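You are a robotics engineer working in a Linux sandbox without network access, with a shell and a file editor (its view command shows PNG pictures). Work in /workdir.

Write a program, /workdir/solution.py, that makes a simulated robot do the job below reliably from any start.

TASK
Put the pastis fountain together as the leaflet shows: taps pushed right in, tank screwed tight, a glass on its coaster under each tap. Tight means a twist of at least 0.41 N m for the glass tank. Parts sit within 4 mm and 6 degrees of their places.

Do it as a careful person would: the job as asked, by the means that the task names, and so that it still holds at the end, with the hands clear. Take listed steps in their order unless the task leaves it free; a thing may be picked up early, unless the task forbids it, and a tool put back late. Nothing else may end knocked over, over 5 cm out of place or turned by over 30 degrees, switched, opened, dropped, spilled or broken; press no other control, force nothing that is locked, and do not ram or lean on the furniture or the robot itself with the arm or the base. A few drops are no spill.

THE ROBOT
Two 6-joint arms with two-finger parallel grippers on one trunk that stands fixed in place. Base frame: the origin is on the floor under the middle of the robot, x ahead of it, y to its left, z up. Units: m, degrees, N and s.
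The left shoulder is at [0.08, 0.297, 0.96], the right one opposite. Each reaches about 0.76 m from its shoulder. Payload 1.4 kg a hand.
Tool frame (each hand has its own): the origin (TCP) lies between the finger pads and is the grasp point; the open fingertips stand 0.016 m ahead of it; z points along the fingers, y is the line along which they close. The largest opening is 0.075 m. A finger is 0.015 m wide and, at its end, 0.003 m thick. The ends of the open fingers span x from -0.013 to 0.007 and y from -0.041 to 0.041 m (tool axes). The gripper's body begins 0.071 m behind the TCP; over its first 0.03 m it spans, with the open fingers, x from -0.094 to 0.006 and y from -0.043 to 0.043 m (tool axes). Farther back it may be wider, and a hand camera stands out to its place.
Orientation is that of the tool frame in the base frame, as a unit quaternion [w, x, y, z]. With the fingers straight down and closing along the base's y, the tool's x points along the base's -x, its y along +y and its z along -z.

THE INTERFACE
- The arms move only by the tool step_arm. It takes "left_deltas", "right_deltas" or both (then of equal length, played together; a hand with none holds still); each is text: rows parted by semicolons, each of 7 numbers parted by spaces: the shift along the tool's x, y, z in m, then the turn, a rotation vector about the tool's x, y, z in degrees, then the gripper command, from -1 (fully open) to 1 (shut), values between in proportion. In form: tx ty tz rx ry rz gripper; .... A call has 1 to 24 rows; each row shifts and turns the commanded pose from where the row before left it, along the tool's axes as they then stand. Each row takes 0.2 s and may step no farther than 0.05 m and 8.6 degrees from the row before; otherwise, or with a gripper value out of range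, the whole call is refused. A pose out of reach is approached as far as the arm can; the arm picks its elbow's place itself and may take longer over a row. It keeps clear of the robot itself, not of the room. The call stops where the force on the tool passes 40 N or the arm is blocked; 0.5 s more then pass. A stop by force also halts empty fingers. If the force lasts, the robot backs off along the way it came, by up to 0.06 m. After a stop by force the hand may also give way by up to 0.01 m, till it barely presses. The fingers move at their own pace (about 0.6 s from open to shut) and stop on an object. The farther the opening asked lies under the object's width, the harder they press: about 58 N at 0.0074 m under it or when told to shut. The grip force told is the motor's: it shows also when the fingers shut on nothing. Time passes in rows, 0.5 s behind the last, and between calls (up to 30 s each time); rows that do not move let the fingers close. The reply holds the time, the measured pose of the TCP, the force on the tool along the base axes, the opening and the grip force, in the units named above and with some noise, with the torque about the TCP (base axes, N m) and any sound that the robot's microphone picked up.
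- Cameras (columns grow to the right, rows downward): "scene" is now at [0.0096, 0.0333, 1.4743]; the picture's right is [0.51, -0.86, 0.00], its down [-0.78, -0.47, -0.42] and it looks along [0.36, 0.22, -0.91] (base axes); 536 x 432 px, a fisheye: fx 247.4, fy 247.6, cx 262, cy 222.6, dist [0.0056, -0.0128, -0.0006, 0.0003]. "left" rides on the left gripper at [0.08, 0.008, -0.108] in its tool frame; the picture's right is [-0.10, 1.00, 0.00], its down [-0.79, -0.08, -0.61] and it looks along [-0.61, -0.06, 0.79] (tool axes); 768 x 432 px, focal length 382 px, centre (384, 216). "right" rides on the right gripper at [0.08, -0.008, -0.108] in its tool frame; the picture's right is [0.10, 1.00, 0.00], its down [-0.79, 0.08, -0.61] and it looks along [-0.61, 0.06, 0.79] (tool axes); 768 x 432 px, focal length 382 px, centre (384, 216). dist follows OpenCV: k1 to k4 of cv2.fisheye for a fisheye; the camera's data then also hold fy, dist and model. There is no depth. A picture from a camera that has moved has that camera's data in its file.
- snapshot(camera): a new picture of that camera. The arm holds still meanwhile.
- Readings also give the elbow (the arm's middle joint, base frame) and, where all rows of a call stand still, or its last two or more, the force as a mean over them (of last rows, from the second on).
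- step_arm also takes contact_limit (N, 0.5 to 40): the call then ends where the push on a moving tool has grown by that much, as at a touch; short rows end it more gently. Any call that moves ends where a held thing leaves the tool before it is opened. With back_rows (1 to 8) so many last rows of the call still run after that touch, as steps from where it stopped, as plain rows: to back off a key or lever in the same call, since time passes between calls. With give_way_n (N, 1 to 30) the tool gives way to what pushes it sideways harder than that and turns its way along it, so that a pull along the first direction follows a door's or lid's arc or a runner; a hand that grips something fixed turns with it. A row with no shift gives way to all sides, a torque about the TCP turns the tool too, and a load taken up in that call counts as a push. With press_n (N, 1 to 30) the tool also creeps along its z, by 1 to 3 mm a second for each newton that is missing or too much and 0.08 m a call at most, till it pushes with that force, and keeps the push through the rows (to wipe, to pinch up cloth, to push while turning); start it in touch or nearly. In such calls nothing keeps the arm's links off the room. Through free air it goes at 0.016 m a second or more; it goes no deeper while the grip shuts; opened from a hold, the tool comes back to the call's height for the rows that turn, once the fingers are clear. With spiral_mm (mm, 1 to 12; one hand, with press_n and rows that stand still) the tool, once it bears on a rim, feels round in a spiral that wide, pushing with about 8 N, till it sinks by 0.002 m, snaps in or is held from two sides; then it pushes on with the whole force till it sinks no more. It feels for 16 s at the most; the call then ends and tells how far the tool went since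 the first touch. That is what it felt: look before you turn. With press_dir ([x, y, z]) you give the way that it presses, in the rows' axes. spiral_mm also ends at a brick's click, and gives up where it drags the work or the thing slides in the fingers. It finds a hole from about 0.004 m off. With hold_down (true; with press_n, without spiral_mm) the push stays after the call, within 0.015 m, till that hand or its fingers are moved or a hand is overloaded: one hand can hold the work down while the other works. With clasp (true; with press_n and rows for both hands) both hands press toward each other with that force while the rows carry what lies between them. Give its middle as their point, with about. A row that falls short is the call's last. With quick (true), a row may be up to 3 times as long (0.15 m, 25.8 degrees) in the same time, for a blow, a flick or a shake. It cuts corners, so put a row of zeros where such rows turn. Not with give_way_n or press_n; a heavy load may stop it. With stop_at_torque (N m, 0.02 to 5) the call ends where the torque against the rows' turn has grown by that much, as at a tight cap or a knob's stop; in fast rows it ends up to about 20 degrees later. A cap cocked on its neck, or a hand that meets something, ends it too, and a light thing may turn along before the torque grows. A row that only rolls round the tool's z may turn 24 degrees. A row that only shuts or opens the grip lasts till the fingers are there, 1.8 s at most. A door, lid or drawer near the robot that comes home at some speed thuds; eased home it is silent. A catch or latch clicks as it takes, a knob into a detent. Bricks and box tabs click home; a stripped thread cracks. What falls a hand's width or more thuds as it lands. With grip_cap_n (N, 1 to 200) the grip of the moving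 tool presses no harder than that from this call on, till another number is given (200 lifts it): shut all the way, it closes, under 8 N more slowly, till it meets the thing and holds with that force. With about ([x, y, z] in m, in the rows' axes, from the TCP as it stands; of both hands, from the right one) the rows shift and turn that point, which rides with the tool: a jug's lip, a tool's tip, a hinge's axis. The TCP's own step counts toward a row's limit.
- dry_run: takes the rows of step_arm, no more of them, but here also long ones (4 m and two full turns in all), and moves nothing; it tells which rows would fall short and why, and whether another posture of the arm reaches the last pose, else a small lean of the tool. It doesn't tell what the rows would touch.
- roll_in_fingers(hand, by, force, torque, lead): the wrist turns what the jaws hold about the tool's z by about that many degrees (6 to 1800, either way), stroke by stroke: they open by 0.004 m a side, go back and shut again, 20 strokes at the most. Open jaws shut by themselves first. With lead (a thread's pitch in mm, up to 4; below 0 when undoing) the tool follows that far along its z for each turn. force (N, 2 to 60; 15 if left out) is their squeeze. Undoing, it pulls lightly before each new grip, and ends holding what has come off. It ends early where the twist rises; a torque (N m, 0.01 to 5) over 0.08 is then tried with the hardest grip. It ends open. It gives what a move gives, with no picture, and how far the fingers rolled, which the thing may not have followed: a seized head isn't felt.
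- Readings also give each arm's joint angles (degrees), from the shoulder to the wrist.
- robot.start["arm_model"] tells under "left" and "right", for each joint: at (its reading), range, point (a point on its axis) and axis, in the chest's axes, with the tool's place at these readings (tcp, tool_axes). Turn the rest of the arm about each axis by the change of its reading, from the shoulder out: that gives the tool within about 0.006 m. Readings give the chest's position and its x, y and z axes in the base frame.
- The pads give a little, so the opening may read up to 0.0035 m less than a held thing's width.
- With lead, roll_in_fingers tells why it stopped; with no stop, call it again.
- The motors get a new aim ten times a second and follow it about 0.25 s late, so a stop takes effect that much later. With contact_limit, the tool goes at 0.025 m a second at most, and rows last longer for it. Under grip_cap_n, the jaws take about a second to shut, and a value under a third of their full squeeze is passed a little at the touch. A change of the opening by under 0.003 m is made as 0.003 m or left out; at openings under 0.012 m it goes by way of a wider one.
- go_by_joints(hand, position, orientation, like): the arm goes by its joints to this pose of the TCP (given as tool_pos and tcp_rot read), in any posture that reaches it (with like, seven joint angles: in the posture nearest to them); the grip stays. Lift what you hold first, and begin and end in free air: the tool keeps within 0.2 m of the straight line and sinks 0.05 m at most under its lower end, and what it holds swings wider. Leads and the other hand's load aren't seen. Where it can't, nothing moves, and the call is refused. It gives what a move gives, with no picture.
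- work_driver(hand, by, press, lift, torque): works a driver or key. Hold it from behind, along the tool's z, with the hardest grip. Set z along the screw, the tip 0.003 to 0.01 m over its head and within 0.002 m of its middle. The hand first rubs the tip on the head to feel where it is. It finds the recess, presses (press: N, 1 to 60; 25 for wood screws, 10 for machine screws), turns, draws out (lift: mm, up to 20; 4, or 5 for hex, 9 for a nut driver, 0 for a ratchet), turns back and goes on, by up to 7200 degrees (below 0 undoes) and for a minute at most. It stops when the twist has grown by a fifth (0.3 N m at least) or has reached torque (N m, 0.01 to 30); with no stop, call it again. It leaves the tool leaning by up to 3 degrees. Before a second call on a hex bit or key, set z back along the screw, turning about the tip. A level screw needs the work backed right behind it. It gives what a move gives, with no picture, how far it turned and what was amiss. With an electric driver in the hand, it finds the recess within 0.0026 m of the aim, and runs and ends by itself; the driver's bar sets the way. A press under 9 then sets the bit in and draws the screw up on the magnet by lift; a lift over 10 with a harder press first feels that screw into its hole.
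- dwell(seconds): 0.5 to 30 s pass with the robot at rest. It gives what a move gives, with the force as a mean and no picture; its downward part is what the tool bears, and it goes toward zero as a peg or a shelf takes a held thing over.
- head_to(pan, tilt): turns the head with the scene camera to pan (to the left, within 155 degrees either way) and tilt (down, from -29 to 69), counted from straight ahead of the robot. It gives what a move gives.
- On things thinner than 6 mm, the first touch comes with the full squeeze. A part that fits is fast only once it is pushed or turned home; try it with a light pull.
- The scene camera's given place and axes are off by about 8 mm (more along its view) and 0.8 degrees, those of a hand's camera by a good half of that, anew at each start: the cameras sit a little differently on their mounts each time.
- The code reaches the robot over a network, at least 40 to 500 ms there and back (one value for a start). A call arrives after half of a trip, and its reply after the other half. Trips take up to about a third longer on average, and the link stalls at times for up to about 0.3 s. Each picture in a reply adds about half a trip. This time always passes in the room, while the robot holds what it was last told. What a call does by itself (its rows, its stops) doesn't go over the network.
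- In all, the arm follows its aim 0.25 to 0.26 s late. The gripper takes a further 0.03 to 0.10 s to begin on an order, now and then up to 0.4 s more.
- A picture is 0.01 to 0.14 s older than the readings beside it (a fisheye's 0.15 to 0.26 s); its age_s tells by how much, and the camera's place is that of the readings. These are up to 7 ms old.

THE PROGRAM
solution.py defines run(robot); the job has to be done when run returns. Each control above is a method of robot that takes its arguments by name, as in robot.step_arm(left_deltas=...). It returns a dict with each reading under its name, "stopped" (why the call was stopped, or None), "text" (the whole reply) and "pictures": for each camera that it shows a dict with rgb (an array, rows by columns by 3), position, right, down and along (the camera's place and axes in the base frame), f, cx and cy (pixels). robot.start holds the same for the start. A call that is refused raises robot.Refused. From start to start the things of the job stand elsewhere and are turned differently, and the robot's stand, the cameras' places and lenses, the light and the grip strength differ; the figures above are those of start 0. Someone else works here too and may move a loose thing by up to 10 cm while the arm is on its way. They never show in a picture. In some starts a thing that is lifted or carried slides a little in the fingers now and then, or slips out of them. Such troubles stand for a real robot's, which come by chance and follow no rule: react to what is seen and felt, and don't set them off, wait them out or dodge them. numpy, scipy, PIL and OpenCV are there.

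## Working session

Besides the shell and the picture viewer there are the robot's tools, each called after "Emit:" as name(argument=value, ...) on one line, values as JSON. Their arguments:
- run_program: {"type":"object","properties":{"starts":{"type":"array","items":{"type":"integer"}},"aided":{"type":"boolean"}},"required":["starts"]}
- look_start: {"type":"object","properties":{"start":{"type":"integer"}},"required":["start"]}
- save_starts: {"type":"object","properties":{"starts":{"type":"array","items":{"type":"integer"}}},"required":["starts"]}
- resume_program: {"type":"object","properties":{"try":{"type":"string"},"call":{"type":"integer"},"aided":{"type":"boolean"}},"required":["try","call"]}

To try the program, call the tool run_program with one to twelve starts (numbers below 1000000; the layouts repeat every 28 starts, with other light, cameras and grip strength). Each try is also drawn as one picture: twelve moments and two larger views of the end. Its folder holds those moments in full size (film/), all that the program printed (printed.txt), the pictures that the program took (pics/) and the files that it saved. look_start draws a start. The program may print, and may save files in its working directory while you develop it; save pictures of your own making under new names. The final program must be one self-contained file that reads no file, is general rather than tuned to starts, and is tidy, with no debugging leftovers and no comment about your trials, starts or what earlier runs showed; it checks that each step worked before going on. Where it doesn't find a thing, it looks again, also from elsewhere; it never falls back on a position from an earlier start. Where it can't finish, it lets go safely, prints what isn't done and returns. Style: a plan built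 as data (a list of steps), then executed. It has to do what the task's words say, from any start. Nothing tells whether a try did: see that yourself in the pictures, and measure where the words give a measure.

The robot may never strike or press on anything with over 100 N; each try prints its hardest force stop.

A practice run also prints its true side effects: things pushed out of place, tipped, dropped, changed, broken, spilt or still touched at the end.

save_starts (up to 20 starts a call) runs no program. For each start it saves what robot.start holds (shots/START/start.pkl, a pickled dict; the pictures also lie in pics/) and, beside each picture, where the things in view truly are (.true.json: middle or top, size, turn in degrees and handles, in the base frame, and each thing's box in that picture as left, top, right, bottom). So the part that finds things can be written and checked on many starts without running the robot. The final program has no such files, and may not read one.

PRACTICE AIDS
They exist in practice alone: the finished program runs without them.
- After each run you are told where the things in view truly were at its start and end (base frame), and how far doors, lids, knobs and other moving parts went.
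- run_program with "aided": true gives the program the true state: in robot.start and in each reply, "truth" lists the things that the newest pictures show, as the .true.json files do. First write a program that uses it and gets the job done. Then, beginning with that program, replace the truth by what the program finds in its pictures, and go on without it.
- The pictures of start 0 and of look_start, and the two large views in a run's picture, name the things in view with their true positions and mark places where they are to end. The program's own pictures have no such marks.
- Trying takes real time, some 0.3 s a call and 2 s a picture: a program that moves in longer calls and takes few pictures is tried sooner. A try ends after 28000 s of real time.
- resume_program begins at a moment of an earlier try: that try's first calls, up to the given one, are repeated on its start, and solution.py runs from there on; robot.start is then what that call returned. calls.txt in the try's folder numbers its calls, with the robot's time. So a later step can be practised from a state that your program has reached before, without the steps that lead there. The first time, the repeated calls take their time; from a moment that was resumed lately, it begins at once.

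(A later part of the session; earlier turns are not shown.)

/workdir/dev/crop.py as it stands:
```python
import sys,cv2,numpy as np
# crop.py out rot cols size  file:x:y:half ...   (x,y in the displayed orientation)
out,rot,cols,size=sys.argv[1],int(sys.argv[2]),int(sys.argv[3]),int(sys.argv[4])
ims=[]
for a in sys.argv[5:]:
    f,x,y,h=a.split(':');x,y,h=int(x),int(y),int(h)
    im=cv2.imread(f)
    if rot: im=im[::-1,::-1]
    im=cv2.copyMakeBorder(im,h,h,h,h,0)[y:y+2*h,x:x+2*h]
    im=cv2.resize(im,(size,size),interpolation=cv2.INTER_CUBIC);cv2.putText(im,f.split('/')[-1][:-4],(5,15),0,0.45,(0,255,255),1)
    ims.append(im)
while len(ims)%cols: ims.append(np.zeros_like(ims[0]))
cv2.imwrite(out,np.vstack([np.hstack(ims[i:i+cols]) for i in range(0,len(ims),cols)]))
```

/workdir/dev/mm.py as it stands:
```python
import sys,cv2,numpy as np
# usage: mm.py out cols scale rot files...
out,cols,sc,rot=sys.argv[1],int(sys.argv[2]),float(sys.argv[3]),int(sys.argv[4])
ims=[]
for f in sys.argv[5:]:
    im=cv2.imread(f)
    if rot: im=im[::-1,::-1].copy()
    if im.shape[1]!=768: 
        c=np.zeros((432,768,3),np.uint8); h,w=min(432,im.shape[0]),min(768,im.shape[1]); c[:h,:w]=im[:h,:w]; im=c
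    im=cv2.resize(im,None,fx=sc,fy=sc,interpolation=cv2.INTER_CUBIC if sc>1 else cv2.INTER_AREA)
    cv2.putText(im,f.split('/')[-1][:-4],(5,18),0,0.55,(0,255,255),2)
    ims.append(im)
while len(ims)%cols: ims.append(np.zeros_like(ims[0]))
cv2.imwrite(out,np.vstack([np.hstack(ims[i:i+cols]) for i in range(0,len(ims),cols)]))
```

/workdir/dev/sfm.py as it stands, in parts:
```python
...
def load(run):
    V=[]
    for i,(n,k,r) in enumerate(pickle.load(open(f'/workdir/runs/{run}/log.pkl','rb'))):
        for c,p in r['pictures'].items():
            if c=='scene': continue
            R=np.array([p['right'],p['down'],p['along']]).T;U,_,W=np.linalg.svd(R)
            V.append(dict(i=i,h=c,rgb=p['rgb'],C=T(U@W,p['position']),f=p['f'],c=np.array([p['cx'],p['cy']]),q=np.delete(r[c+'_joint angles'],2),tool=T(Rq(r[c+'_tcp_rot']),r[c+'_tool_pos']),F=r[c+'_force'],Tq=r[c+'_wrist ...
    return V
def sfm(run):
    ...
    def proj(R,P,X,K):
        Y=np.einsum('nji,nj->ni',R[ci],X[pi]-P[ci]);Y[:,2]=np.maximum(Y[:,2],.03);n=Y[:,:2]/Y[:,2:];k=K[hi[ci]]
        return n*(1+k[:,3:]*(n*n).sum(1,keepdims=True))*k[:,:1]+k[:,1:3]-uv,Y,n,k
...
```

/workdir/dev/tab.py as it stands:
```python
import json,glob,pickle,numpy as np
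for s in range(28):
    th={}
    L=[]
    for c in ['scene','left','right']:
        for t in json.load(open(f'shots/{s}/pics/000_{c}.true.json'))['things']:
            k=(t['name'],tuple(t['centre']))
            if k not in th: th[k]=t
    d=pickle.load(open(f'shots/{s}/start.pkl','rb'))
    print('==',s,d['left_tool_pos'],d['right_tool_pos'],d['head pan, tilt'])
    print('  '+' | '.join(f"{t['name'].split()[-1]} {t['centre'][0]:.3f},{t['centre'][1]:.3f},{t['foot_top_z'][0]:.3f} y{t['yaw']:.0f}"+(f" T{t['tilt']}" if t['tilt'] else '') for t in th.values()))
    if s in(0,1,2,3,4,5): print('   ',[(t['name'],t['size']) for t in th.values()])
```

```bash
mkdir -p /workdir/src; cd /workdir
cat > src/p1_base.py <<'E'
"""Assembles the pastis fountain in the order of its leaflet."""
import itertools

import cv2
import numpy as np
from scipy import ndimage, sparse
from scipy.spatial.transform import Rotation

HANDS = ("left", "right")
SIDE = {"left": 1, "right": -1}
OTHER = {"left": "right", "right": "left"}
UP = np.array([0.0, 0.0, 1.0])


class Trouble(Exception):
    """A step did not work out as it should."""


# ---------------------------------------------------------------- poses (4 x 4 matrices, metres and degrees)

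def pose(position=(0, 0, 0), rotation=None):
    result = np.eye(4)
    result[:3, 3] = position
    if rotation is not None:
        result[:3, :3] = rotation
    return result


def spin(vector):
    return Rotation.from_rotvec(vector, degrees=True).as_matrix()


def spin_of(rotation):
    return Rotation.from_matrix(rotation[..., :3, :3]).as_rotvec(degrees=True)


def turn_x(angle):
    return pose(rotation=spin([angle, 0, 0]))


def turn_y(angle):
    return pose(rotation=spin([0, angle, 0]))


def turn_z(angle):
    return pose(rotation=spin([0, 0, angle]))


def shift(x=0.0, y=0.0, z=0.0):
    return pose((x, y, z))


def inverse(frame):
    return pose(-frame[:3, :3].T @ frame[:3, 3], frame[:3, :3].T)


def carry(frame, points):
    return np.asarray(points) @ frame[:3, :3].T + frame[:3, 3]


def unit(vectors):
    return vectors / np.maximum(np.linalg.norm(vectors, axis=-1, keepdims=True), 1e-12)


def wrap(angle, period=360):
    return (angle + period / 2) % period - period / 2


def yaw_of(frame):
    return np.degrees(np.arctan2(frame[1, 0], frame[0, 0]))


def tilt_of(frame):
    return np.degrees(np.arccos(np.clip(frame[2, 2], -1, 1)))


def upright(frame):
    return pose(frame[:3, 3]) @ turn_z(yaw_of(frame))


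def distance(first, second):
    return np.linalg.norm(first[:3, 3] - second[:3, 3])


def angle_between(first, second):
    return np.linalg.norm(spin_of(first[:3, :3].T @ second[:3, :3]))


def blend(first, second, share):
    """The pose a share of the way along the straight line between two poses."""
    turn = spin_of(first[:3, :3].T @ second[:3, :3])
    return pose(first[:3, 3] + share * (second[:3, 3] - first[:3, 3]), first[:3, :3] @ spin(share * turn))


def pointing(heading=0.0, lean=0.0):
    """A tool with level jaws whose fingers lean from straight down toward a heading."""
    return turn_z(heading) @ turn_y(180 - lean)


# ---------------------------------------------------------------- the arms' kinematics

JOINT_LOW = np.array([-148.0, -88, 22, -88, 2, -118])
JOINT_HIGH = np.array([173.0, 118, 175, 88, 178, 118])
JOINT_HOME = np.array([0.0, 0, 90, 0, 90, 0])
JOINT_POINTS = np.array([[0, 0, 0], [0.02, 0, 0], [0.02, 0, 0.264], [0.265, 0, 0.324], [0.339, 0, 0.324],
                         [0.374, 0, 0.324]])
TOOL_AT_HOME = shift(0.5053, 0, 0.28) @ turn_y(90)
WRIST_IN_TOOL = np.array([-0.044, 0, -0.1663])


class Chain:
    """Forward and inverse kinematics of one arm."""

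    def __init__(self, hand, chest):
        self.side = side = SIDE[hand]
        self.base = np.asarray(chest) + [0.06, 0.3 * side, 0]
        self.axes = np.array([[0, 0, -side], [0, 1, 0], [0, 1, 0], [0, 1, 0], [0, 0, side], [-side, 0, 0]], float)

    def links(self, joints):
        """Points on the joint axes, the axes and the tool pose, for one or many postures."""
        turns = (np.asarray(joints) - JOINT_HOME)[..., None] * self.axes
        turns = spin(turns.reshape(-1, 3)).reshape(turns.shape + (3,))
        rotation, point, points, axes = np.eye(3), self.base, [], []
        for index, link in enumerate(np.diff(np.vstack([JOINT_POINTS, TOOL_AT_HOME[:3, 3]]), axis=0)):
            rotation = rotation @ turns[..., index, :, :]
            axes.append(rotation @ self.axes[index])
            points.append(point + 0 * axes[-1])
            point = point + rotation @ link
        tool = np.zeros(point.shape[:-1] + (4, 4))
        tool[..., :3, :3], tool[..., :3, 3], tool[..., 3, 3] = rotation @ TOOL_AT_HOME[:3, :3], point, 1
        return np.stack(points, -2), np.stack(axes, -2), tool

    def tool(self, joints):
        return self.links(joints)[2]

    def jacobian(self, joints, point=None):
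        """Shift of a point on the tool (m) and turn of the tool (rad) for each radian of each joint."""
        points, axes, tool = self.links(joints)
        return np.vstack([np.cross(axes, (tool[:3, 3] if point is None else point) - points).T, axes.T])

    def solve(self, tool):
        """The joint angles for one or many tool poses; NaN where the arm is too short."""
        x, y, z = np.moveaxis(tool[..., :3, :3] @ WRIST_IN_TOOL + tool[..., :3, 3] - self.base, -1, 0)
        heading = np.arctan2(y, x)
        ahead = np.stack([np.cos(heading), np.sin(heading), 0 * heading], -1)
        across, fingers = np.cross(UP, ahead), tool[..., :3, 2]
        pitch = np.arctan2(-fingers[..., 2], (fingers * ahead).sum(-1))
        swing = np.arcsin(np.clip((fingers * across).sum(-1), -1, 1))
        under = -np.sin(pitch)[..., None] * ahead - np.cos(pitch)[..., None] * UP
        roll = np.arctan2(-(tool[..., :3, 1] * under).sum(-1), (tool[..., :3, 0] * under).sum(-1))
        out, up = np.hypot(x, y) - 0.02 - 0.074 * np.cos(pitch), z + 0.074 * np.sin(pitch)
        upper, fore = 0.264, np.hypot(0.245, 0.06)
        cosine = (out ** 2 + up ** 2 - upper ** 2 - fore ** 2) / (2 * upper * fore)
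        bend = np.where(abs(cosine) <= 1, np.arccos(np.clip(cosine, -1, 1)), np.nan)
        shoulder = np.arctan2(out, up) - np.arctan2(fore * np.sin(bend), upper + fore * np.cos(bend))
        elbow = bend + np.arctan2(0.06, 0.245)
        return np.degrees(np.stack([-self.side * heading, shoulder, elbow, pitch + np.pi / 2 - shoulder - elbow,
                                    np.pi / 2 + self.side * swing, -self.side * roll], -1))
E
cat > src/p2_rig.py <<'E'


# ---------------------------------------------------------------- moving the arms and taking pictures

FULL_OPENING = 0.075
FRICTION = np.array([0.22, 0.62, 0.58, 0.44, 0.40, 0.38])  # how far each joint trails its aim, degrees


class Arm:
    """One arm: its readings, its calibration and the aim that its motors were last given."""

    def __init__(self, hand, start):
        self.hand = hand
        self.chain = Chain(hand, start["chest position"])
        self.offsets = np.zeros(6)  # true minus read joint angles
        self.read(start)
        self.aim = self.chain.tool(self.joints)
        self.sag = np.zeros(6)  # the part of aim minus reading that is not friction
        self.grip = -1.0
        self.given_mount = inverse(self.aim) @ given_camera(start["pictures"][hand])
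        self.mount = self.given_mount

    def read(self, reply):
        joints = np.delete(reply[self.hand + "_joint angles"], 2)
        jacobian = self.chain.jacobian(joints)[:3] * np.radians(1)
        miss = np.array(reply[self.hand + "_tool_pos"]) - self.chain.tool(joints)[:3, 3]
        self.joints = joints + jacobian.T @ np.linalg.solve(jacobian @ jacobian.T + 4e-6 * np.eye(3), miss)
        self.width = reply[self.hand + "_gripper_width"]
        self.squeeze = reply[self.hand + "_finger_force"]
        self.force = np.array(reply[self.hand + "_force"])
        self.torque = np.array(reply[self.hand + "_wrist_torque"])

    @property
    def tool(self):
        return self.chain.tool(self.joints + self.offsets)

    @property
    def lag(self):
        return self.chain.solve(self.aim) - self.joints

    def solve(self, tool):
        """The joint readings at which the tool truly stands at a pose."""
        return self.chain.solve(tool) - self.offsets

    def leeway(self, tool):
        """Degrees left to the nearest joint limit at one or many poses."""
        joints = self.solve(tool)
        return np.nan_to_num(np.minimum(joints - JOINT_LOW, JOINT_HIGH - joints).min(-1), nan=-99)

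    def rows(self, postures):
        """Rows of step_arm that take the aim through joint postures; the aim is moved along."""
        rows = []
        for goal in self.chain.tool(np.array(postures)):
            count = int(max(distance(self.aim, goal) / 0.049, angle_between(self.aim, goal) / 8.4)) + 1
            for left in range(count, 0, -1):
                step = inverse(self.aim) @ blend(self.aim, goal, 1 / left)
                rows.append(" ".join(f"{value:.6f}" for value in (*step[:3, 3], *spin_of(step), self.grip)))
                self.aim = self.aim @ step
        return rows


def given_camera(picture):
    axes = np.array([picture["right"], picture["down"], picture["along"]]).T
    return pose(picture["position"], Rotation.from_matrix(axes).as_matrix())


def eased(count):
    """Shares of a way for its rows, shorter at both ends so that the arm does not swing."""
    steps = np.minimum(np.minimum(np.arange(count) + 1, (count - np.arange(count)) * 0.7), 2.0)
    return np.cumsum(steps) / steps.sum()


class Rig:
    """The robot, moved in true (calibrated) poses."""

    def __init__(self, robot):
        self.robot = robot
        self.arms = {hand: Arm(hand, robot.start) for hand in HANDS}
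        self.reply = robot.start

    def call(self, name, **arguments):
        try:
            self.reply = getattr(self.robot, name)(**arguments)
        except self.robot.Refused as refusal:
            raise Trouble(f"{name} was refused: {refusal}") from refusal
        if "left_joint angles" in self.reply:
            for arm in self.arms.values():
                arm.read(self.reply)
        return self.reply

    def send(self, postures, **options):
        """Runs the motors' aims through joint postures, given by hand. Returns why it stopped, or None."""
        rows = {hand: self.arms[hand].rows(path) for hand, path in postures.items()}
        count = max(map(len, rows.values()))
        for hand, own in rows.items():
            own += [f"0 0 0 0 0 0 {self.arms[hand].grip:.4f}"] * (count - len(own))
        for part in np.array_split(np.arange(count), -(-count // 24)):
            deltas = {hand + "_deltas": ";".join(own[index] for index in part) for hand, own in rows.items()}
            stopped = self.call("step_arm", **deltas, **options)["stopped"]
            if stopped:
                for hand in rows:
                    arm = self.arms[hand]
                    arm.aim = arm.chain.tool(arm.joints + arm.sag)
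                return stopped
        return None

    def follow(self, hand, postures, free=True, **options):
        """Takes the joints through postures, leading each by its friction. In free air the sag is learnt."""
        arm = self.arms[hand]
        start, lead, way, aims = arm.joints, arm.lag, np.zeros(6), []
        anchor = start
        for posture in postures:
            moving = abs(posture - anchor) > 0.04
            way = np.where(moving, np.sign(posture - anchor), way)
            anchor = np.where(moving, posture, anchor)
            lead = np.where(moving, arm.sag + way * FRICTION, lead)
            aims.append(np.clip(posture + lead, JOINT_LOW - [0, 0, 6, 0, 0, 0], JOINT_HIGH))
        stopped = self.send({hand: aims}, **options)
        if free and not stopped:
            arm.sag = np.where(way != 0, arm.sag + 0.8 * (postures[-1] - arm.joints), arm.sag)
        return stopped

    def line(self, hand, goal, step=0.03, turn=7.0, **options):
        """Moves the tool straight to a pose."""
        arm = self.arms[hand]
        start = arm.tool
        length = max(distance(start, goal) / step, angle_between(start, goal) / turn)
        postures = arm.solve(np.array([blend(start, goal, share) for share in eased(int(length + 1.9))]))
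        if np.isnan(postures).any():
            raise Trouble(f"the {hand} hand cannot reach along its way")
        return self.follow(hand, postures, **options)

    def settle(self, hand, goal, tolerance=0.0005, tries=4):
        """Corrects the tool's pose in free air until the readings agree with the goal."""
        arm = self.arms[hand]
        for _ in range(tries):
            if distance(arm.tool, goal) < tolerance and angle_between(arm.tool, goal) < 900 * tolerance:
                return
            self.follow(hand, [arm.solve(goal)])

    def fingers(self, hand, opening, force=200, rows=1):
        arm = self.arms[hand]
        arm.grip = float(np.clip(1 - 2 * opening / FULL_OPENING, -1, 1))
        return self.send({hand: [arm.chain.solve(arm.aim)] * rows}, grip_cap_n=force)

    def picture(self, hand):
        return View(self.arms[hand], self.call("snapshot", camera=hand)["pictures"][hand])
E
cat > src/p3_calib.py <<'E'


# ---------------------------------------------------------------- calibration of joints and cameras from pictures

def match_features(views):
    """Tracks of SIFT features, as arrays: view, track and picture point (in focal lengths) of each sighting."""
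    sift = cv2.SIFT_create(1500, contrastThreshold=0.015, enable_precise_upscale=True)
    spots, looks = [], []
    for view in views:
        free = cv2.erode(view.open_pixels(), np.ones((15, 15)))
        keys, descriptors = sift.detectAndCompute(cv2.cvtColor(view.rgb, cv2.COLOR_RGB2GRAY), free)
        spots.append((np.array([key.pt for key in keys]).reshape(-1, 2) - view.centre) / view.focal)
        looks.append(np.sqrt(descriptors / descriptors.sum(1, keepdims=True)) if keys else np.zeros((0, 128)))
    first = np.cumsum([0] + [len(own) for own in spots])
    pairs = []
    for a, b in itertools.combinations(range(len(views)), 2):
        if views[a].camera[:3, 2] @ views[b].camera[:3, 2] < 0.5 or min(len(spots[a]), len(spots[b])) < 15:
            continue
        gaps = np.sqrt(np.maximum(2 - 2 * looks[a] @ looks[b].T, 0))
        best, (nearest, second) = gaps.argmin(1), np.partition(gaps, 1, axis=1)[:, :2].T
        kept = np.flatnonzero((nearest < 0.75 * second) & (gaps.argmin(0)[best] == np.arange(len(best))))
        rays = [unit(np.insert(spots[k][own], 2, 1, axis=1) @ views[k].camera[:3, :3].T)
                for k, own in ((a, kept), (b, best[kept]))]
        plane = unit(np.cross(views[a].camera[:3, 3] - views[b].camera[:3, 3], rays[0]))
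        kept = kept[abs((plane * rays[1]).sum(1)) < 0.25]
        if len(kept) >= 15:
            agree = cv2.findEssentialMat(spots[a][kept], spots[b][best[kept]], np.eye(3), cv2.RANSAC, 0.999, 0.003)[1]
            if agree is not None and agree.sum() >= 12:
                kept = kept[agree.ravel() > 0]
                pairs.append(np.array([first[a] + kept, first[b] + best[kept]]))
    if len(pairs) < len(views):
        raise Trouble("the pictures have too little in common to calibrate the arms")
    pairs = np.hstack(pairs)
    links = sparse.coo_matrix((np.ones(pairs.shape[1]), pairs), shape=(first[-1],) * 2)
    track = sparse.csgraph.connected_components(links, directed=False)[1]
    seen_in = np.repeat(np.arange(len(views)), np.diff(first))
    sightings = np.bincount(track)
    different = np.bincount(np.unique(track * len(views) + seen_in) // len(views))
    kept = ((sightings >= 3) & (sightings == different))[track]
    return seen_in[kept], np.unique(track[kept], return_inverse=True)[1], np.vstack(spots)[kept]


def place_features(cameras, track, spots):
    """A first place for each tracked feature: the depth at which its rays agree best."""
    rays = unit(np.einsum("nij,nj->ni", cameras[:, :3, :3], np.insert(spots, 2, 1, axis=1)))
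    gather = sparse.csr_matrix((1 / np.bincount(track)[track], (track, np.arange(len(track)))))
    places = np.array([gather @ (cameras[:, :3, 3] + depth * rays) for depth in np.geomspace(0.2, 5, 14)])
    agreement = [gather @ (unit(own[track] - cameras[:, :3, 3]) * rays).sum(1) for own in places]
    return places[np.argmax(agreement, 0), np.arange(places.shape[1])]


def calibrate(views, mounts):
    """Finds each arm's joint offsets and camera mount by bundle adjustment.

    mounts gives, by hand, the mount's error as the fingers' outline tells it, with its information matrix.
    Unknowns: six joint offsets and six mount errors for each arm, then six joint plays for each view.
    """
    seen_in, track, spots = match_features(views)
    count, rows = len(views), np.repeat(np.arange(2 * len(track)), 9)
    values = np.zeros(24 + 6 * count)
    expected = values.copy()
    prior = np.diag(np.r_[np.tile([3.0, 1.5, 1.5, 3, 3, 4] + [1] * 6, 2), np.full(6 * count, 0.14)] ** -2)
    for first, hand in zip((6, 18), HANDS):
        expected[first:first + 6], prior[first:first + 6, first:first + 6] = mounts[hand]
    values += expected

    def cameras_and_slopes():
        cameras, slopes = [], np.zeros((6 * count, len(values)))
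        for index, view in enumerate(views):
            arm, first = view.arm, 12 * HANDS.index(view.arm.hand)
            play = slice(24 + 6 * index, 30 + 6 * index)
            arm.offsets, error = values[first:first + 6].copy(), values[first + 6:first + 12]
            arm.mount = arm.given_mount @ pose(error[:3], spin(error[3:]))
            joints = view.joints + arm.offsets + values[play]
            camera = arm.chain.tool(joints) @ arm.mount
            own = slopes[6 * index:6 * index + 6]
            own[:, first:first + 6] = own[:, play] = arm.chain.jacobian(joints, camera[:3, 3]) * np.radians(1)
            own[:, first + 6:first + 12] = np.kron(np.diag([1, np.radians(1)]), camera[:3, :3])
            cameras.append(camera)
        return np.array(cameras), slopes

    places = place_features(cameras_and_slopes()[0][seen_in], track, spots)
    columns = np.c_[6 * seen_in[:, None] + np.arange(6), 6 * count + 3 * track[:, None] + np.arange(3)]
    for reach in np.r_[np.geomspace(30, 0.8, 24), [0.8] * 6]:
        cameras, slopes = cameras_and_slopes()
        rotations, levers = cameras[seen_in, :3, :3], places[track] - cameras[seen_in, :3, 3]
        local = np.einsum("nji,nj->ni", rotations, levers)
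        depth = np.maximum(local[:, 2:], 0.03)
        misses = (local[:, :2] / depth - spots) * views[0].focal
        weights = 1 / np.sqrt(1 + (misses ** 2).sum(1) / reach ** 2) / max(0.5, reach / 3)
        by_place = np.concatenate([np.broadcast_to(np.eye(2), (len(track), 2, 2)), -(local[:, :2] / depth)[..., None]], 2)
        by_place = by_place @ rotations.transpose(0, 2, 1) * (views[0].focal * weights / depth[:, 0])[:, None, None]
        blocks = np.concatenate([-by_place, np.cross(by_place, levers[:, None]), by_place], 2)
        jacobian = sparse.csr_matrix((blocks.ravel(), (rows, np.repeat(columns, 2, 0).ravel())))
        jacobian.resize(2 * len(track), 6 * count + places.size)
        by_view, by_point = jacobian[:, :6 * count], jacobian[:, 6 * count:]
        pull = (misses * weights[:, None]).ravel()
        own = (by_point.T @ by_point + 20 * sparse.eye(places.size)).tobsr((3, 3))
        own = sparse.bsr_matrix((np.linalg.inv(own.data), own.indices, own.indptr))
        mixed = by_view.T @ by_point
        normal = slopes.T @ (by_view.T @ by_view - mixed @ own @ mixed.T).toarray() @ slopes + prior
        gradient = slopes.T @ (by_view.T @ pull - mixed @ (own @ (by_point.T @ pull))) + prior @ (values - expected)
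        step = -np.linalg.solve(normal, gradient)
        values += step
        places -= (own @ (by_point.T @ pull + mixed.T @ (slopes @ step))).reshape(-1, 3)
    for view, camera in zip(views, cameras_and_slopes()[0]):
        view.camera = camera
    if (np.linalg.norm(misses, axis=1) < 1.5).sum() < 15 * count:
        raise Trouble("the calibration does not fit the pictures")
    return np.sqrt(np.diag(np.linalg.inv(normal)))[:24]


# x, y, z, heading and lean of the left tool for the first look over the table; the right tool mirrors them
SURVEY = [(0.34, 0.48, 0.95, 15, 0), (0.46, 0.45, 0.94, 0, 12), (0.50, 0.40, 0.98, -45, 28), (0.36, 0.36, 1.0, -15, 45),
          (0.33, 0.28, 0.94, 0, -8), (0.44, 0.26, 0.95, 55, 8), (0.45, 0.20, 0.95, -80, 5), (0.58, 0.20, 0.96, -10, 40),
          (0.44, 0.10, 0.98, 20, 32), (0.34, 0.05, 0.95, -10, 0), (0.46, 0.05, 0.95, -45, 18), (0.32, 0.16, 1.02, -5, 28)]
PARKED = (0.24, 0.50, 0.97, 45, 5)


def mirrored(hand, x, y, z, heading, lean):
    return shift(x, y * SIDE[hand], z) @ pointing(heading * SIDE[hand], lean)
E
cat > dev/tmpview.py <<'E'
class View:
    def __init__(self, arm, picture):
        self.arm=arm;self.joints=arm.joints.copy();self.width=arm.width;self.rgb=np.ascontiguousarray(picture["rgb"]);self.focal=picture["f"]
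        self.centre=np.array([picture["cx"],picture["cy"]])-.5;self.camera=arm.tool@arm.mount
    def open_pixels(self): return cv2.imread(f'/workdir/dev/mask_{self.arm.hand}.png',0)
E
cat > dev/devlog.py <<'E'
import pickle,time
class Logged:
    """Wraps the robot and records every call for offline study."""
    def __init__(s,robot):
        s._r=robot;s.start=robot.start;s.Refused=robot.Refused;s.log=[('start',{},robot.start)]
    def __getattr__(s,n):
        def f(**k):
            r=getattr(s._r,n)(**k);s.log.append((n,k,r));return r
        return f
    def save(s): pickle.dump(s.log,open('log.pkl','wb'))
E
cat > solution.py <<'E'
import sys;sys.path.insert(0,'/workdir/dev')
from devlog import *
for f in ['src/p1_base.py','src/p2_rig.py','src/p3_calib.py','dev/tmpview.py']: exec(open('/workdir/'+f).read())
np.set_printoptions(precision=2,suppress=True,linewidth=170)
def run(robot):
    r=Logged(robot)
    try: go(Rig(r))
    finally: r.save()
def go(rig):
    def mv(h,M,st=0):
        a=rig.arms[h];s=rig.line(h,M);print(h,'lee %.0f'%a.leeway(M),'err',(a.tool-M)[:3,3]*1000,'q',a.solve(M)-a.joints,'sag',a.sag,s)
        for i in range(st):
            rig.follow(h,[a.solve(M)]);print('    err',(a.tool-M)[:3,3]*1000,'q',a.solve(M)-a.joints,'sag',a.sag)
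    mv('right',mirrored('right',*PARKED))
    views=[]
    for h in HANDS:
        for k,s in enumerate(SURVEY):
            mv(h,mirrored(h,*s),3 if k%4==1 else 0);views.append(rig.picture(h))
        mv(h,mirrored(h,.4,.3,.93,0,0))
        for w in (.05,.025,0,.075):
            rig.fingers(h,w);rig.picture(h);print(rig.arms[h].width)
        mv(h,mirrored(h,*PARKED))
    t=time.time();pr=(np.zeros(6),np.diag(np.array([.003,.003,.005,.3,.3,.3])**-2))
    print(calibrate(views,{h:pr for h in HANDS})*([1]*6+[1000]*3+[1]*3+[1]*6+[1000]*3+[1]*3),time.time()-t)
    for a in rig.arms.values():
        e=inverse(a.given_mount)@a.mount;print(a.offsets,e[:3,3]*1000,spin_of(e))
    # the left hand seen by the right camera
    mv('right',mirrored('right',.36,.17,1.1,-90,45))
    for hd in (0,-90,-45):
        mv('left',mirrored('left',.38,.10,.93,hd,0 if hd else 10));rig.picture('right')
    mv('left',mirrored('left',.42,.08,.95,0,70));rig.picture('right')
    rig.call('head_to',pan=0,tilt=62);rig.call('snapshot',camera='scene')
E
python3 - <<'E'
import pickle,numpy as np
for f in ['src/p1_base.py','src/p2_rig.py','src/p3_calib.py']: exec(open('/workdir/'+f).read())
np.set_printoptions(precision=4,suppress=True,linewidth=170)
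for s in (0,22):
  d=pickle.load(open(f'/workdir/shots/{s}/start.pkl','rb'))
  for h in HANDS:
    a=Arm(h,d);print(a.joints,d[h+'_joint angles'],a.tool[:3,3],d[h+'_tool_pos'],a.solve(a.tool)-a.joints,a.mount[:3,3],spin_of(a.mount))
print([round(float(a.leeway(mirrored(h,*s)))) for s in SURVEY+[PARKED,(.36,.17,1.1,-90,45)]])
E
```

```text
[ 9.6533 12.0587 93.5847 74.1228 89.6263  9.6924] [9.7, 12.1, 0.0, 93.6, 74.1, 89.6, 9.7] [0.3394 0.2438 0.9695] [0.3394, 0.2438, 0.9695] [ 0. -0. -0.  0.  0. -0.] [ 0.08    0.0069 -0.1073] [-28.4335 -31.3817  91.6622]
[-25.7271   5.6039 101.7883  72.6855  90.818  -25.5055] [-25.7, 5.6, 0.0, 101.8, 72.7, 90.8, -25.5] [ 0.2827 -0.4311  0.9668] [0.2827, -0.4311, 0.9668] [-0.  0. -0.  0.  0. -0.] [ 0.0801 -0.0074 -0.1063] [-30.5405 -27.6933  80.9714]
[-37.7807   5.3453  88.2522  85.9042  90.5811 -37.4959] [-37.8, 5.3, 0.0, 88.2, 85.9, 90.6, -37.5] [0.2482 0.4818 1.027 ] [0.2482, 0.4818, 1.027] [ 0.  0. -0.  0. -0.  0.] [ 0.0796  0.0087 -0.1076] [-28.4254 -31.3173  91.8879]
[-28.7471   5.8711 101.1236  72.7495  90.9298 -28.2025] [-28.7, 5.9, 0.0, 101.1, 72.7, 90.9, -28.2] [ 0.2778 -0.4462  0.9683] [0.2777, -0.4462, 0.9683] [-0.  0. -0.  0.  0. -0.] [ 0.0795 -0.0077 -0.1065] [-30.5534 -27.6343  81.1035]
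[15, 22, 17, 51, 13, 17, 12, 54, 30, 10, 22, 29, 19, -4]
```

```bash
cd /workdir; sed -i "s/mv('right',mirrored('right',.36,.17,1.1,-90,45))/mv('right',mirrored('right',.36,.19,1.06,-75,35))/" solution.py; python3 - <<'E'
import pickle,numpy as np
for f in ['src/p1_base.py','src/p2_rig.py','src/p3_calib.py']: exec(open('/workdir/'+f).read())
np.set_printoptions(precision=2,suppress=True,linewidth=170)
for run in ['006_start1','006_start7']:
  L=pickle.load(open(f'runs/{run}/log.pkl','rb'))
  for h in HANDS:
    a=Arm(h,L[0][2]);o=[]
    for n,k,r in L:
        if h in r['pictures']:
            a.read(r);m=inverse(a.tool)@given_camera(r['pictures'][h]);o.append(np.r_[m[:3,3]*1000,spin_of(m)])
    o=np.array(o);print(h,o[0],o[1:].mean(0),o[1:].std(0))
print(a.leeway(mirrored('right',.36,.19,1.06,-75,35)))
E
```

```text
left [  80.29    7.33 -107.76  -28.42  -31.38   91.68] [  80.27    7.37 -107.8   -28.47  -31.41   91.7 ] [0.59 0.36 0.31 0.13 0.08 0.07]
right [  79.99   -7.64 -106.6   -30.56  -27.79   81.03] [  80.27   -7.58 -106.89  -30.55  -27.74   81.04] [0.38 0.3  0.24 0.07 0.09 0.08]
left [  79.26    8.43 -107.6   -28.53  -31.39   91.74] [  79.54    8.34 -107.59  -28.48  -31.34   91.78] [0.38 0.28 0.23 0.05 0.05 0.05]
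right [  79.69   -8.14 -106.22  -30.63  -27.72   81.11] [  80.42   -8.01 -106.47  -30.64  -27.73   81.08] [0.48 0.29 0.27 0.07 0.05 0.05]
12.784283545401308
```

Emit:
run_program(starts=[0,23,14], aided=true)

```text
start 0: the program crashed; ended at 14 s after 12 calls; force stops 0; side effects: none; picture: runs/007_start0/film.png
truly, at the start (base frame, m): fountain foot middle [0.497, 0.157, 0.811], turned -63.0 degrees; blue coaster middle [0.436, 0.332, 0.749], turned -89.0 degrees; blue coaster middle [0.459, -0.039, 0.749], turned 127.0 degrees; pastis glass middle [0.535, 0.341, 0.779], turned -89.0 degrees; pastis glass middle [0.543, -0.023, 0.779], turned -89.0 degrees; tap block middle [0.511, 0.451, 0.762], turned -11.0 degrees; little tap middle [0.445, -0.128, 0.771], turned -89.0 degrees; little tap middle [0.525, -0.126, 0.771], turned -89.0 degrees; rubber seal middle [0.432, 0.517, 0.754], turned -89.0 degrees; ice sieve middle [0.593, -0.142, 0.763], turned -18.0 degrees; fountain lid middle [0.554, -0.256, 0.763], turned 66.0 degrees; glass tank middle [0.536, 0.57, 0.792], turned 116.0 degrees; yellow parts board middle [0.554, 0.16, 0.749], turned -89.0 degrees
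truly, at the end (base frame, m): fountain foot middle [0.497, 0.157, 0.811], turned -63.0 degrees; blue coaster middle [0.436, 0.332, 0.749], turned -89.0 degrees; blue coaster middle [0.459, -0.039, 0.749], turned 127.0 degrees; pastis glass middle [0.535, 0.341, 0.779], turned -89.0 degrees; pastis glass middle [0.543, -0.023, 0.779], turned -89.0 degrees; tap block middle [0.511, 0.451, 0.762], turned -11.0 degrees; little tap middle [0.445, -0.128, 0.771], turned -89.0 degrees; little tap middle [0.525, -0.126, 0.771], turned -89.0 degrees; rubber seal middle [0.432, 0.517, 0.754], turned -89.0 degrees; ice sieve middle [0.593, -0.142, 0.763], turned -18.0 degrees; fountain lid middle [0.554, -0.256, 0.763], turned 66.0 degrees; glass tank middle [0.536, 0.57, 0.792], turned 116.0 degrees; yellow parts board middle [0.554, 0.16, 0.749], turned -89.0 degrees
right lee 19 err [1.1  0.89 1.05] q [-0.21  0.26 -0.02  0.05  0.07 -0.29] sag [-0.17  0.21 -0.02  0.04  0.05 -0.24] None
left lee 15 err [ 0.21  0.58 -0.31] q [-0.18 -0.19  0.16 -0.05 -0.51 -0.1 ] sag [-0.14 -0.15  0.13 -0.04 -0.41 -0.08] None
left lee 22 err [-1.04 -0.21  0.92] q [ 0.21  0.1   0.05 -0.31  0.49  0.03] sag [ 0.03 -0.07  0.17 -0.29 -0.02 -0.05] None
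    err [ 0.63  0.32 -0.63] q [-0.09  0.08 -0.27  0.41 -0.21  0.23] sag [-0.04 -0.01 -0.05  0.04 -0.18 -0.05]
    err [-0.49  0.57  0.81] q [ 0.18 -0.08  0.32 -0.35  0.17 -0.17] sag [ 0.1  -0.07  0.21 -0.24 -0.05 -0.19]
    err [ 0.39 -0.42 -1.68] q [-0.15  0.11 -0.56  0.57 -0.12  0.33] sag [-0.02  0.01 -0.24  0.21 -0.15  0.08]
left lee 17 err [ 0.37 -0.63  0.31] q [ 0.01  0.17 -0.27  0.32  0.24 -0.18] sag [-0.02  0.15 -0.46  0.47  0.05 -0.06] None
left lee 51 err [-0.48  0.78 -0.02] q [ 0.08 -0.15  0.25 -0.37 -0.19 -0.07] sag [ 0.05  0.03 -0.26  0.18 -0.1  -0.12] None
Traceback (most recent call last):
  File "solution.py", line 7, in run
    try: go(Rig(r))
         ~~^^^^^^^^
  File "solution.py", line 18, in go
    mv(h,mirrored(h,*s),3 if k%4==1 else 0);views.append(rig.picture(h))
    ~~^^^^^^^^^^^^^^^^^^^^^^^^^^^^^^^^^^^^^
  File "solution.py", line 11, in mv
    a=rig.arms[h];s=rig.line(h,M);print(h,'lee %.0f'%a.leeway(M),'err',(a.tool-M)[:3,3]*1000,'q',a.solve(M)-a.joints,'sag',a.sag,s)
                    ~~~~~~~~^^^^^
  File "<string>", line 131, in line
  File "<string>", line 118, in follow
  File "<string>", line 93, in send
  File "<string>", line 57, in rows
  File "<string>", line 34, in spin_of
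  File "scipy/spatial/transform/_rotation.pyx", line 1143, in scipy.spatial.transform._rotation.Rotation.from_matrix
ValueError: Non-positive determinant (left-handed or null coordinate frame) in rotation matrix 0: [[ 1.01e+13 -4.00e+15 -2.60e+14]
 [-5.41e+15  2.14e+18  1.39e+17]
 [-3.59e+14  1.42e+17  9.21e+15]].

start 23: the program crashed; ended at 15 s after 14 calls; force stops 0; side effects: none; picture: runs/007_start23/film.png
truly, at the start (base frame, m): fountain foot middle [0.502, 0.025, 0.811], turned -90.0 degrees; blue coaster middle [0.38, 0.102, 0.749], turned -75.0 degrees; blue coaster middle [0.345, -0.056, 0.747], turned 171.0 degrees; pastis glass middle [0.544, 0.202, 0.779], turned 41.0 degrees; pastis glass middle [0.502, -0.157, 0.779], turned -90.0 degrees; tap block middle [0.462, 0.462, 0.762], turned -78.0 degrees; little tap middle [0.402, -0.26, 0.771], turned -90.0 degrees; little tap middle [0.482, -0.26, 0.771], turned -90.0 degrees; rubber seal middle [0.402, 0.385, 0.754], turned -90.0 degrees; ice sieve middle [0.542, -0.383, 0.763], turned -36.0 degrees; fountain lid middle [0.425, -0.178, 0.763], turned 73.0 degrees; glass tank middle [0.507, 0.335, 0.792], turned -90.0 degrees; yellow parts board middle [0.517, 0.025, 0.749], turned -90.0 degrees
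truly, at the end (base frame, m): fountain foot middle [0.502, 0.025, 0.811], turned -90.0 degrees; blue coaster middle [0.38, 0.102, 0.749], turned -75.0 degrees; blue coaster middle [0.345, -0.056, 0.747], turned 171.0 degrees; pastis glass middle [0.544, 0.202, 0.779], turned 41.0 degrees; pastis glass middle [0.502, -0.157, 0.779], turned -90.0 degrees; tap block middle [0.462, 0.462, 0.762], turned -78.0 degrees; little tap middle [0.402, -0.26, 0.771], turned -90.0 degrees; little tap middle [0.482, -0.26, 0.771], turned -90.0 degrees; rubber seal middle [0.402, 0.385, 0.754], turned -90.0 degrees; ice sieve middle [0.542, -0.383, 0.763], turned -36.0 degrees; fountain lid middle [0.425, -0.178, 0.763], turned 73.0 degrees; glass tank middle [0.507, 0.335, 0.792], turned -90.0 degrees; yellow parts board middle [0.517, 0.025, 0.749], turned -90.0 degrees
right lee 19 err [ 0.41  0.02 -0.96] q [-0.11 -0.21 -0.01  0.06 -0.05  0.08] sag [-0.09 -0.17 -0.01  0.05 -0.04  0.07] None
left lee 15 err [ 0.1  -0.97  0.79] q [-0.01 -0.01  0.19 -0.3   0.32  0.12] sag [-0.01 -0.01  0.15 -0.24  0.25  0.1 ] None
left lee 22 err [ 0.42  0.23 -0.1 ] q [-0.09 -0.18  0.26 -0.12 -0.29 -0.15] sag [-0.08 -0.16  0.36 -0.34  0.02 -0.03] None
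    err [-0.2   1.23  0.12] q [ 0.19 -0.02  0.05 -0.    0.11  0.15] sag [ 0.08 -0.17  0.41 -0.34  0.11  0.09]
    err [-0.69  0.02 -1.77] q [-0.08 -0.03 -0.35  0.2  -0.3  -0.05] sag [ 0.01 -0.17  0.12 -0.34 -0.13  0.05]
    err [-0.41  0.11 -0.79] q [ 0.13  0.09 -0.32  0.22  0.3   0.15] sag [ 0.12 -0.17 -0.13 -0.17  0.11  0.18]
left lee 17 err [1.39 0.02 3.13] q [-0.05  0.01  0.64 -0.18 -0.02 -0.16] sag [ 0.08 -0.16  0.37 -0.31  0.09  0.05] None
left lee 51 err [ 0.8  -0.1  -0.61] q [-0.11 -0.09 -0.12  0.31 -0.04  0.17] sag [-0.01 -0.23  0.28 -0.06  0.06  0.18] None
left lee 13 err [ 7.8  22.23 13.4 ] q [ 3.68 -1.38  4.83 -3.67 -0.75  3.48] sag [ 2.93 -1.33  4.15 -3.   -0.54  2.96] None
Traceback (most recent call last):
  File "solution.py", line 7, in run
    try: go(Rig(r))
         ~~^^^^^^^^
  File "solution.py", line 18, in go
    mv(h,mirrored(h,*s),3 if k%4==1 else 0);views.append(rig.picture(h))
    ~~^^^^^^^^^^^^^^^^^^^^^^^^^^^^^^^^^^^^^
  File "solution.py", line 11, in mv
    a=rig.arms[h];s=rig.line(h,M);print(h,'lee %.0f'%a.leeway(M),'err',(a.tool-M)[:3,3]*1000,'q',a.solve(M)-a.joints,'sag',a.sag,s)
                    ~~~~~~~~^^^^^
  File "<string>", line 131, in line
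  File "<string>", line 118, in follow
  File "<string>", line 93, in send
  File "<string>", line 56, in rows
  File "<string>", line 91, in blend
  File "<string>", line 34, in spin_of
  File "scipy/spatial/transform/_rotation.pyx", line 1143, in scipy.spatial.transform._rotation.Rotation.from_matrix
ValueError: Non-positive determinant (left-handed or null coordinate frame) in rotation matrix 0: [[0. 0. 0.]
 [0. 0. 0.]
 [0. 0. 0.]].

start 14: the program crashed; ended at 13 s after 10 calls; force stops 0; side effects: none; picture: runs/007_start14/film.png
truly, at the start (base frame, m): fountain foot middle [0.578, 0.033, 0.811], turned 18.0 degrees; blue coaster middle [0.419, 0.188, 0.749], turned 151.0 degrees; blue coaster middle [0.389, -0.095, 0.749], turned 52.0 degrees; pastis glass middle [0.506, -0.133, 0.779], turned -44.0 degrees; tap block middle [0.436, 0.36, 0.762], turned -148.0 degrees; little tap middle [0.433, -0.218, 0.771], turned -90.0 degrees; little tap middle [0.513, -0.219, 0.771], turned -90.0 degrees; rubber seal middle [0.437, 0.427, 0.754], turned -90.0 degrees; ice sieve middle [0.468, -0.346, 0.763], turned -16.0 degrees; fountain lid middle [0.584, -0.237, 0.763], turned -66.0 degrees; glass tank middle [0.542, 0.376, 0.792], turned -90.0 degrees; yellow parts board middle [0.55, 0.066, 0.749], turned -90.0 degrees
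truly, at the end (base frame, m): fountain foot middle [0.578, 0.033, 0.811], turned 18.0 degrees; blue coaster middle [0.419, 0.188, 0.749], turned 151.0 degrees; blue coaster middle [0.389, -0.095, 0.749], turned 52.0 degrees; pastis glass middle [0.536, 0.248, 0.779], turned -90.0 degrees; pastis glass middle [0.506, -0.133, 0.779], turned -44.0 degrees; tap block middle [0.436, 0.36, 0.762], turned -148.0 degrees; little tap middle [0.433, -0.218, 0.771], turned -90.0 degrees; little tap middle [0.513, -0.219, 0.771], turned -90.0 degrees; rubber seal middle [0.437, 0.427, 0.754], turned -90.0 degrees; ice sieve middle [0.468, -0.346, 0.763], turned -16.0 degrees; fountain lid middle [0.584, -0.237, 0.763], turned -66.0 degrees; glass tank middle [0.542, 0.376, 0.792], turned -90.0 degrees; yellow parts board middle [0.55, 0.066, 0.749], turned -90.0 degrees
right lee 19 err [0.63 0.38 0.09] q [-0.21  0.2  -0.18  0.22 -0.04  0.19] sag [-0.17  0.16 -0.14  0.18 -0.03  0.15] None
left lee 15 err [-1.06  1.67  0.21] q [ 0.05 -0.03  0.05 -0.08 -0.53  0.2 ] sag [ 0.04 -0.02  0.04 -0.06 -0.42  0.16] None
left lee 22 err [ 1.54 -0.94  0.8 ] q [ 0.    0.21 -0.15  0.41  0.45 -0.17] sag [ 0.05  0.14 -0.08  0.26 -0.06  0.02] None
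    err [-0.9  -1.09 -0.13] q [-0.09 -0.14  0.2  -0.47 -0.01 -0.08] sag [ 0.05  0.03  0.08 -0.11 -0.07 -0.04]
    err [-0.11  0.39 -1.17] q [ 0.03 -0.14 -0.04  0.05 -0.02  0.23] sag [ 0.07 -0.08  0.05 -0.07 -0.07  0.14]
    err [-0.8  -0.01 -0.91] q [ 0.04 -0.06 -0.1  -0.06 -0.02 -0.17] sag [ 0.07 -0.13 -0.04 -0.12 -0.07  0.01]
left lee 17 err [0.67 0.09 2.47] q [ 0.01  0.23  0.13  0.1   0.04 -0.2 ] sag [ 0.07  0.05  0.07 -0.04 -0.03 -0.15] None
Traceback (most recent call last):
  File "solution.py", line 7, in run
    try: go(Rig(r))
         ~~^^^^^^^^
  File "solution.py", line 18, in go
    mv(h,mirrored(h,*s),3 if k%4==1 else 0);views.append(rig.picture(h))
    ~~^^^^^^^^^^^^^^^^^^^^^^^^^^^^^^^^^^^^^
  File "solution.py", line 11, in mv
    a=rig.arms[h];s=rig.line(h,M);print(h,'lee %.0f'%a.leeway(M),'err',(a.tool-M)[:3,3]*1000,'q',a.solve(M)-a.joints,'sag',a.sag,s)
                    ~~~~~~~~^^^^^
  File "<string>", line 131, in line
  File "<string>", line 118, in follow
  File "<string>", line 93, in send
  File "<string>", line 57, in rows
  File "<string>", line 34, in spin_of
  File "scipy/spatial/transform/_rotation.pyx", line 1143, in scipy.spatial.transform._rotation.Rotation.from_matrix
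ValueError: Non-positive determinant (left-handed or null coordinate frame) in rotation matrix 0: [[ 0.  0. -0.]
 [ 0.  0. -0.]
 [-0. -0.  0.]].
```

```bash
cd /workdir; python3 - <<'E'
s=open('src/p2_rig.py').read()
s=s.replace("""            for left in range(count, 0, -1):
                step = inverse(self.aim) @ blend(self.aim, goal, 1 / left)
""","""            for aim in [blend(self.aim, goal, (index + 1) / count) for index in range(count - 1)] + [goal]:
                step = inverse(self.aim) @ aim
""").replace("self.aim = self.aim @ step","self.aim = aim")
open('src/p2_rig.py','w').write(s)
s=open('solution.py').read()
s=s.replace("3 if k%4==1 else 0","0")
s=s.replace("    # the left hand seen","""    a=rig.arms['left'];mv('left',mirrored('left',.48,.2,.95,-15,20));rng=np.random.default_rng(0);D=[]
    for k in range(60):
        q0=a.joints.copy();l0=a.lag;u=q0+l0
        want=rng.uniform(-1,1,6)*FRICTION*1.6 if k else l0
        n=[1,3][k%2];rig.send({'left':[u+(q0+want-u)*(i+1)/n for i in range(n)]})
        D.append(np.r_[n,l0,want,a.joints-q0,a.lag])
    np.save('small.npy',D)
    # the left hand seen""")
open('solution.py','w').write(s)
E
```

```text
(no output)
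```

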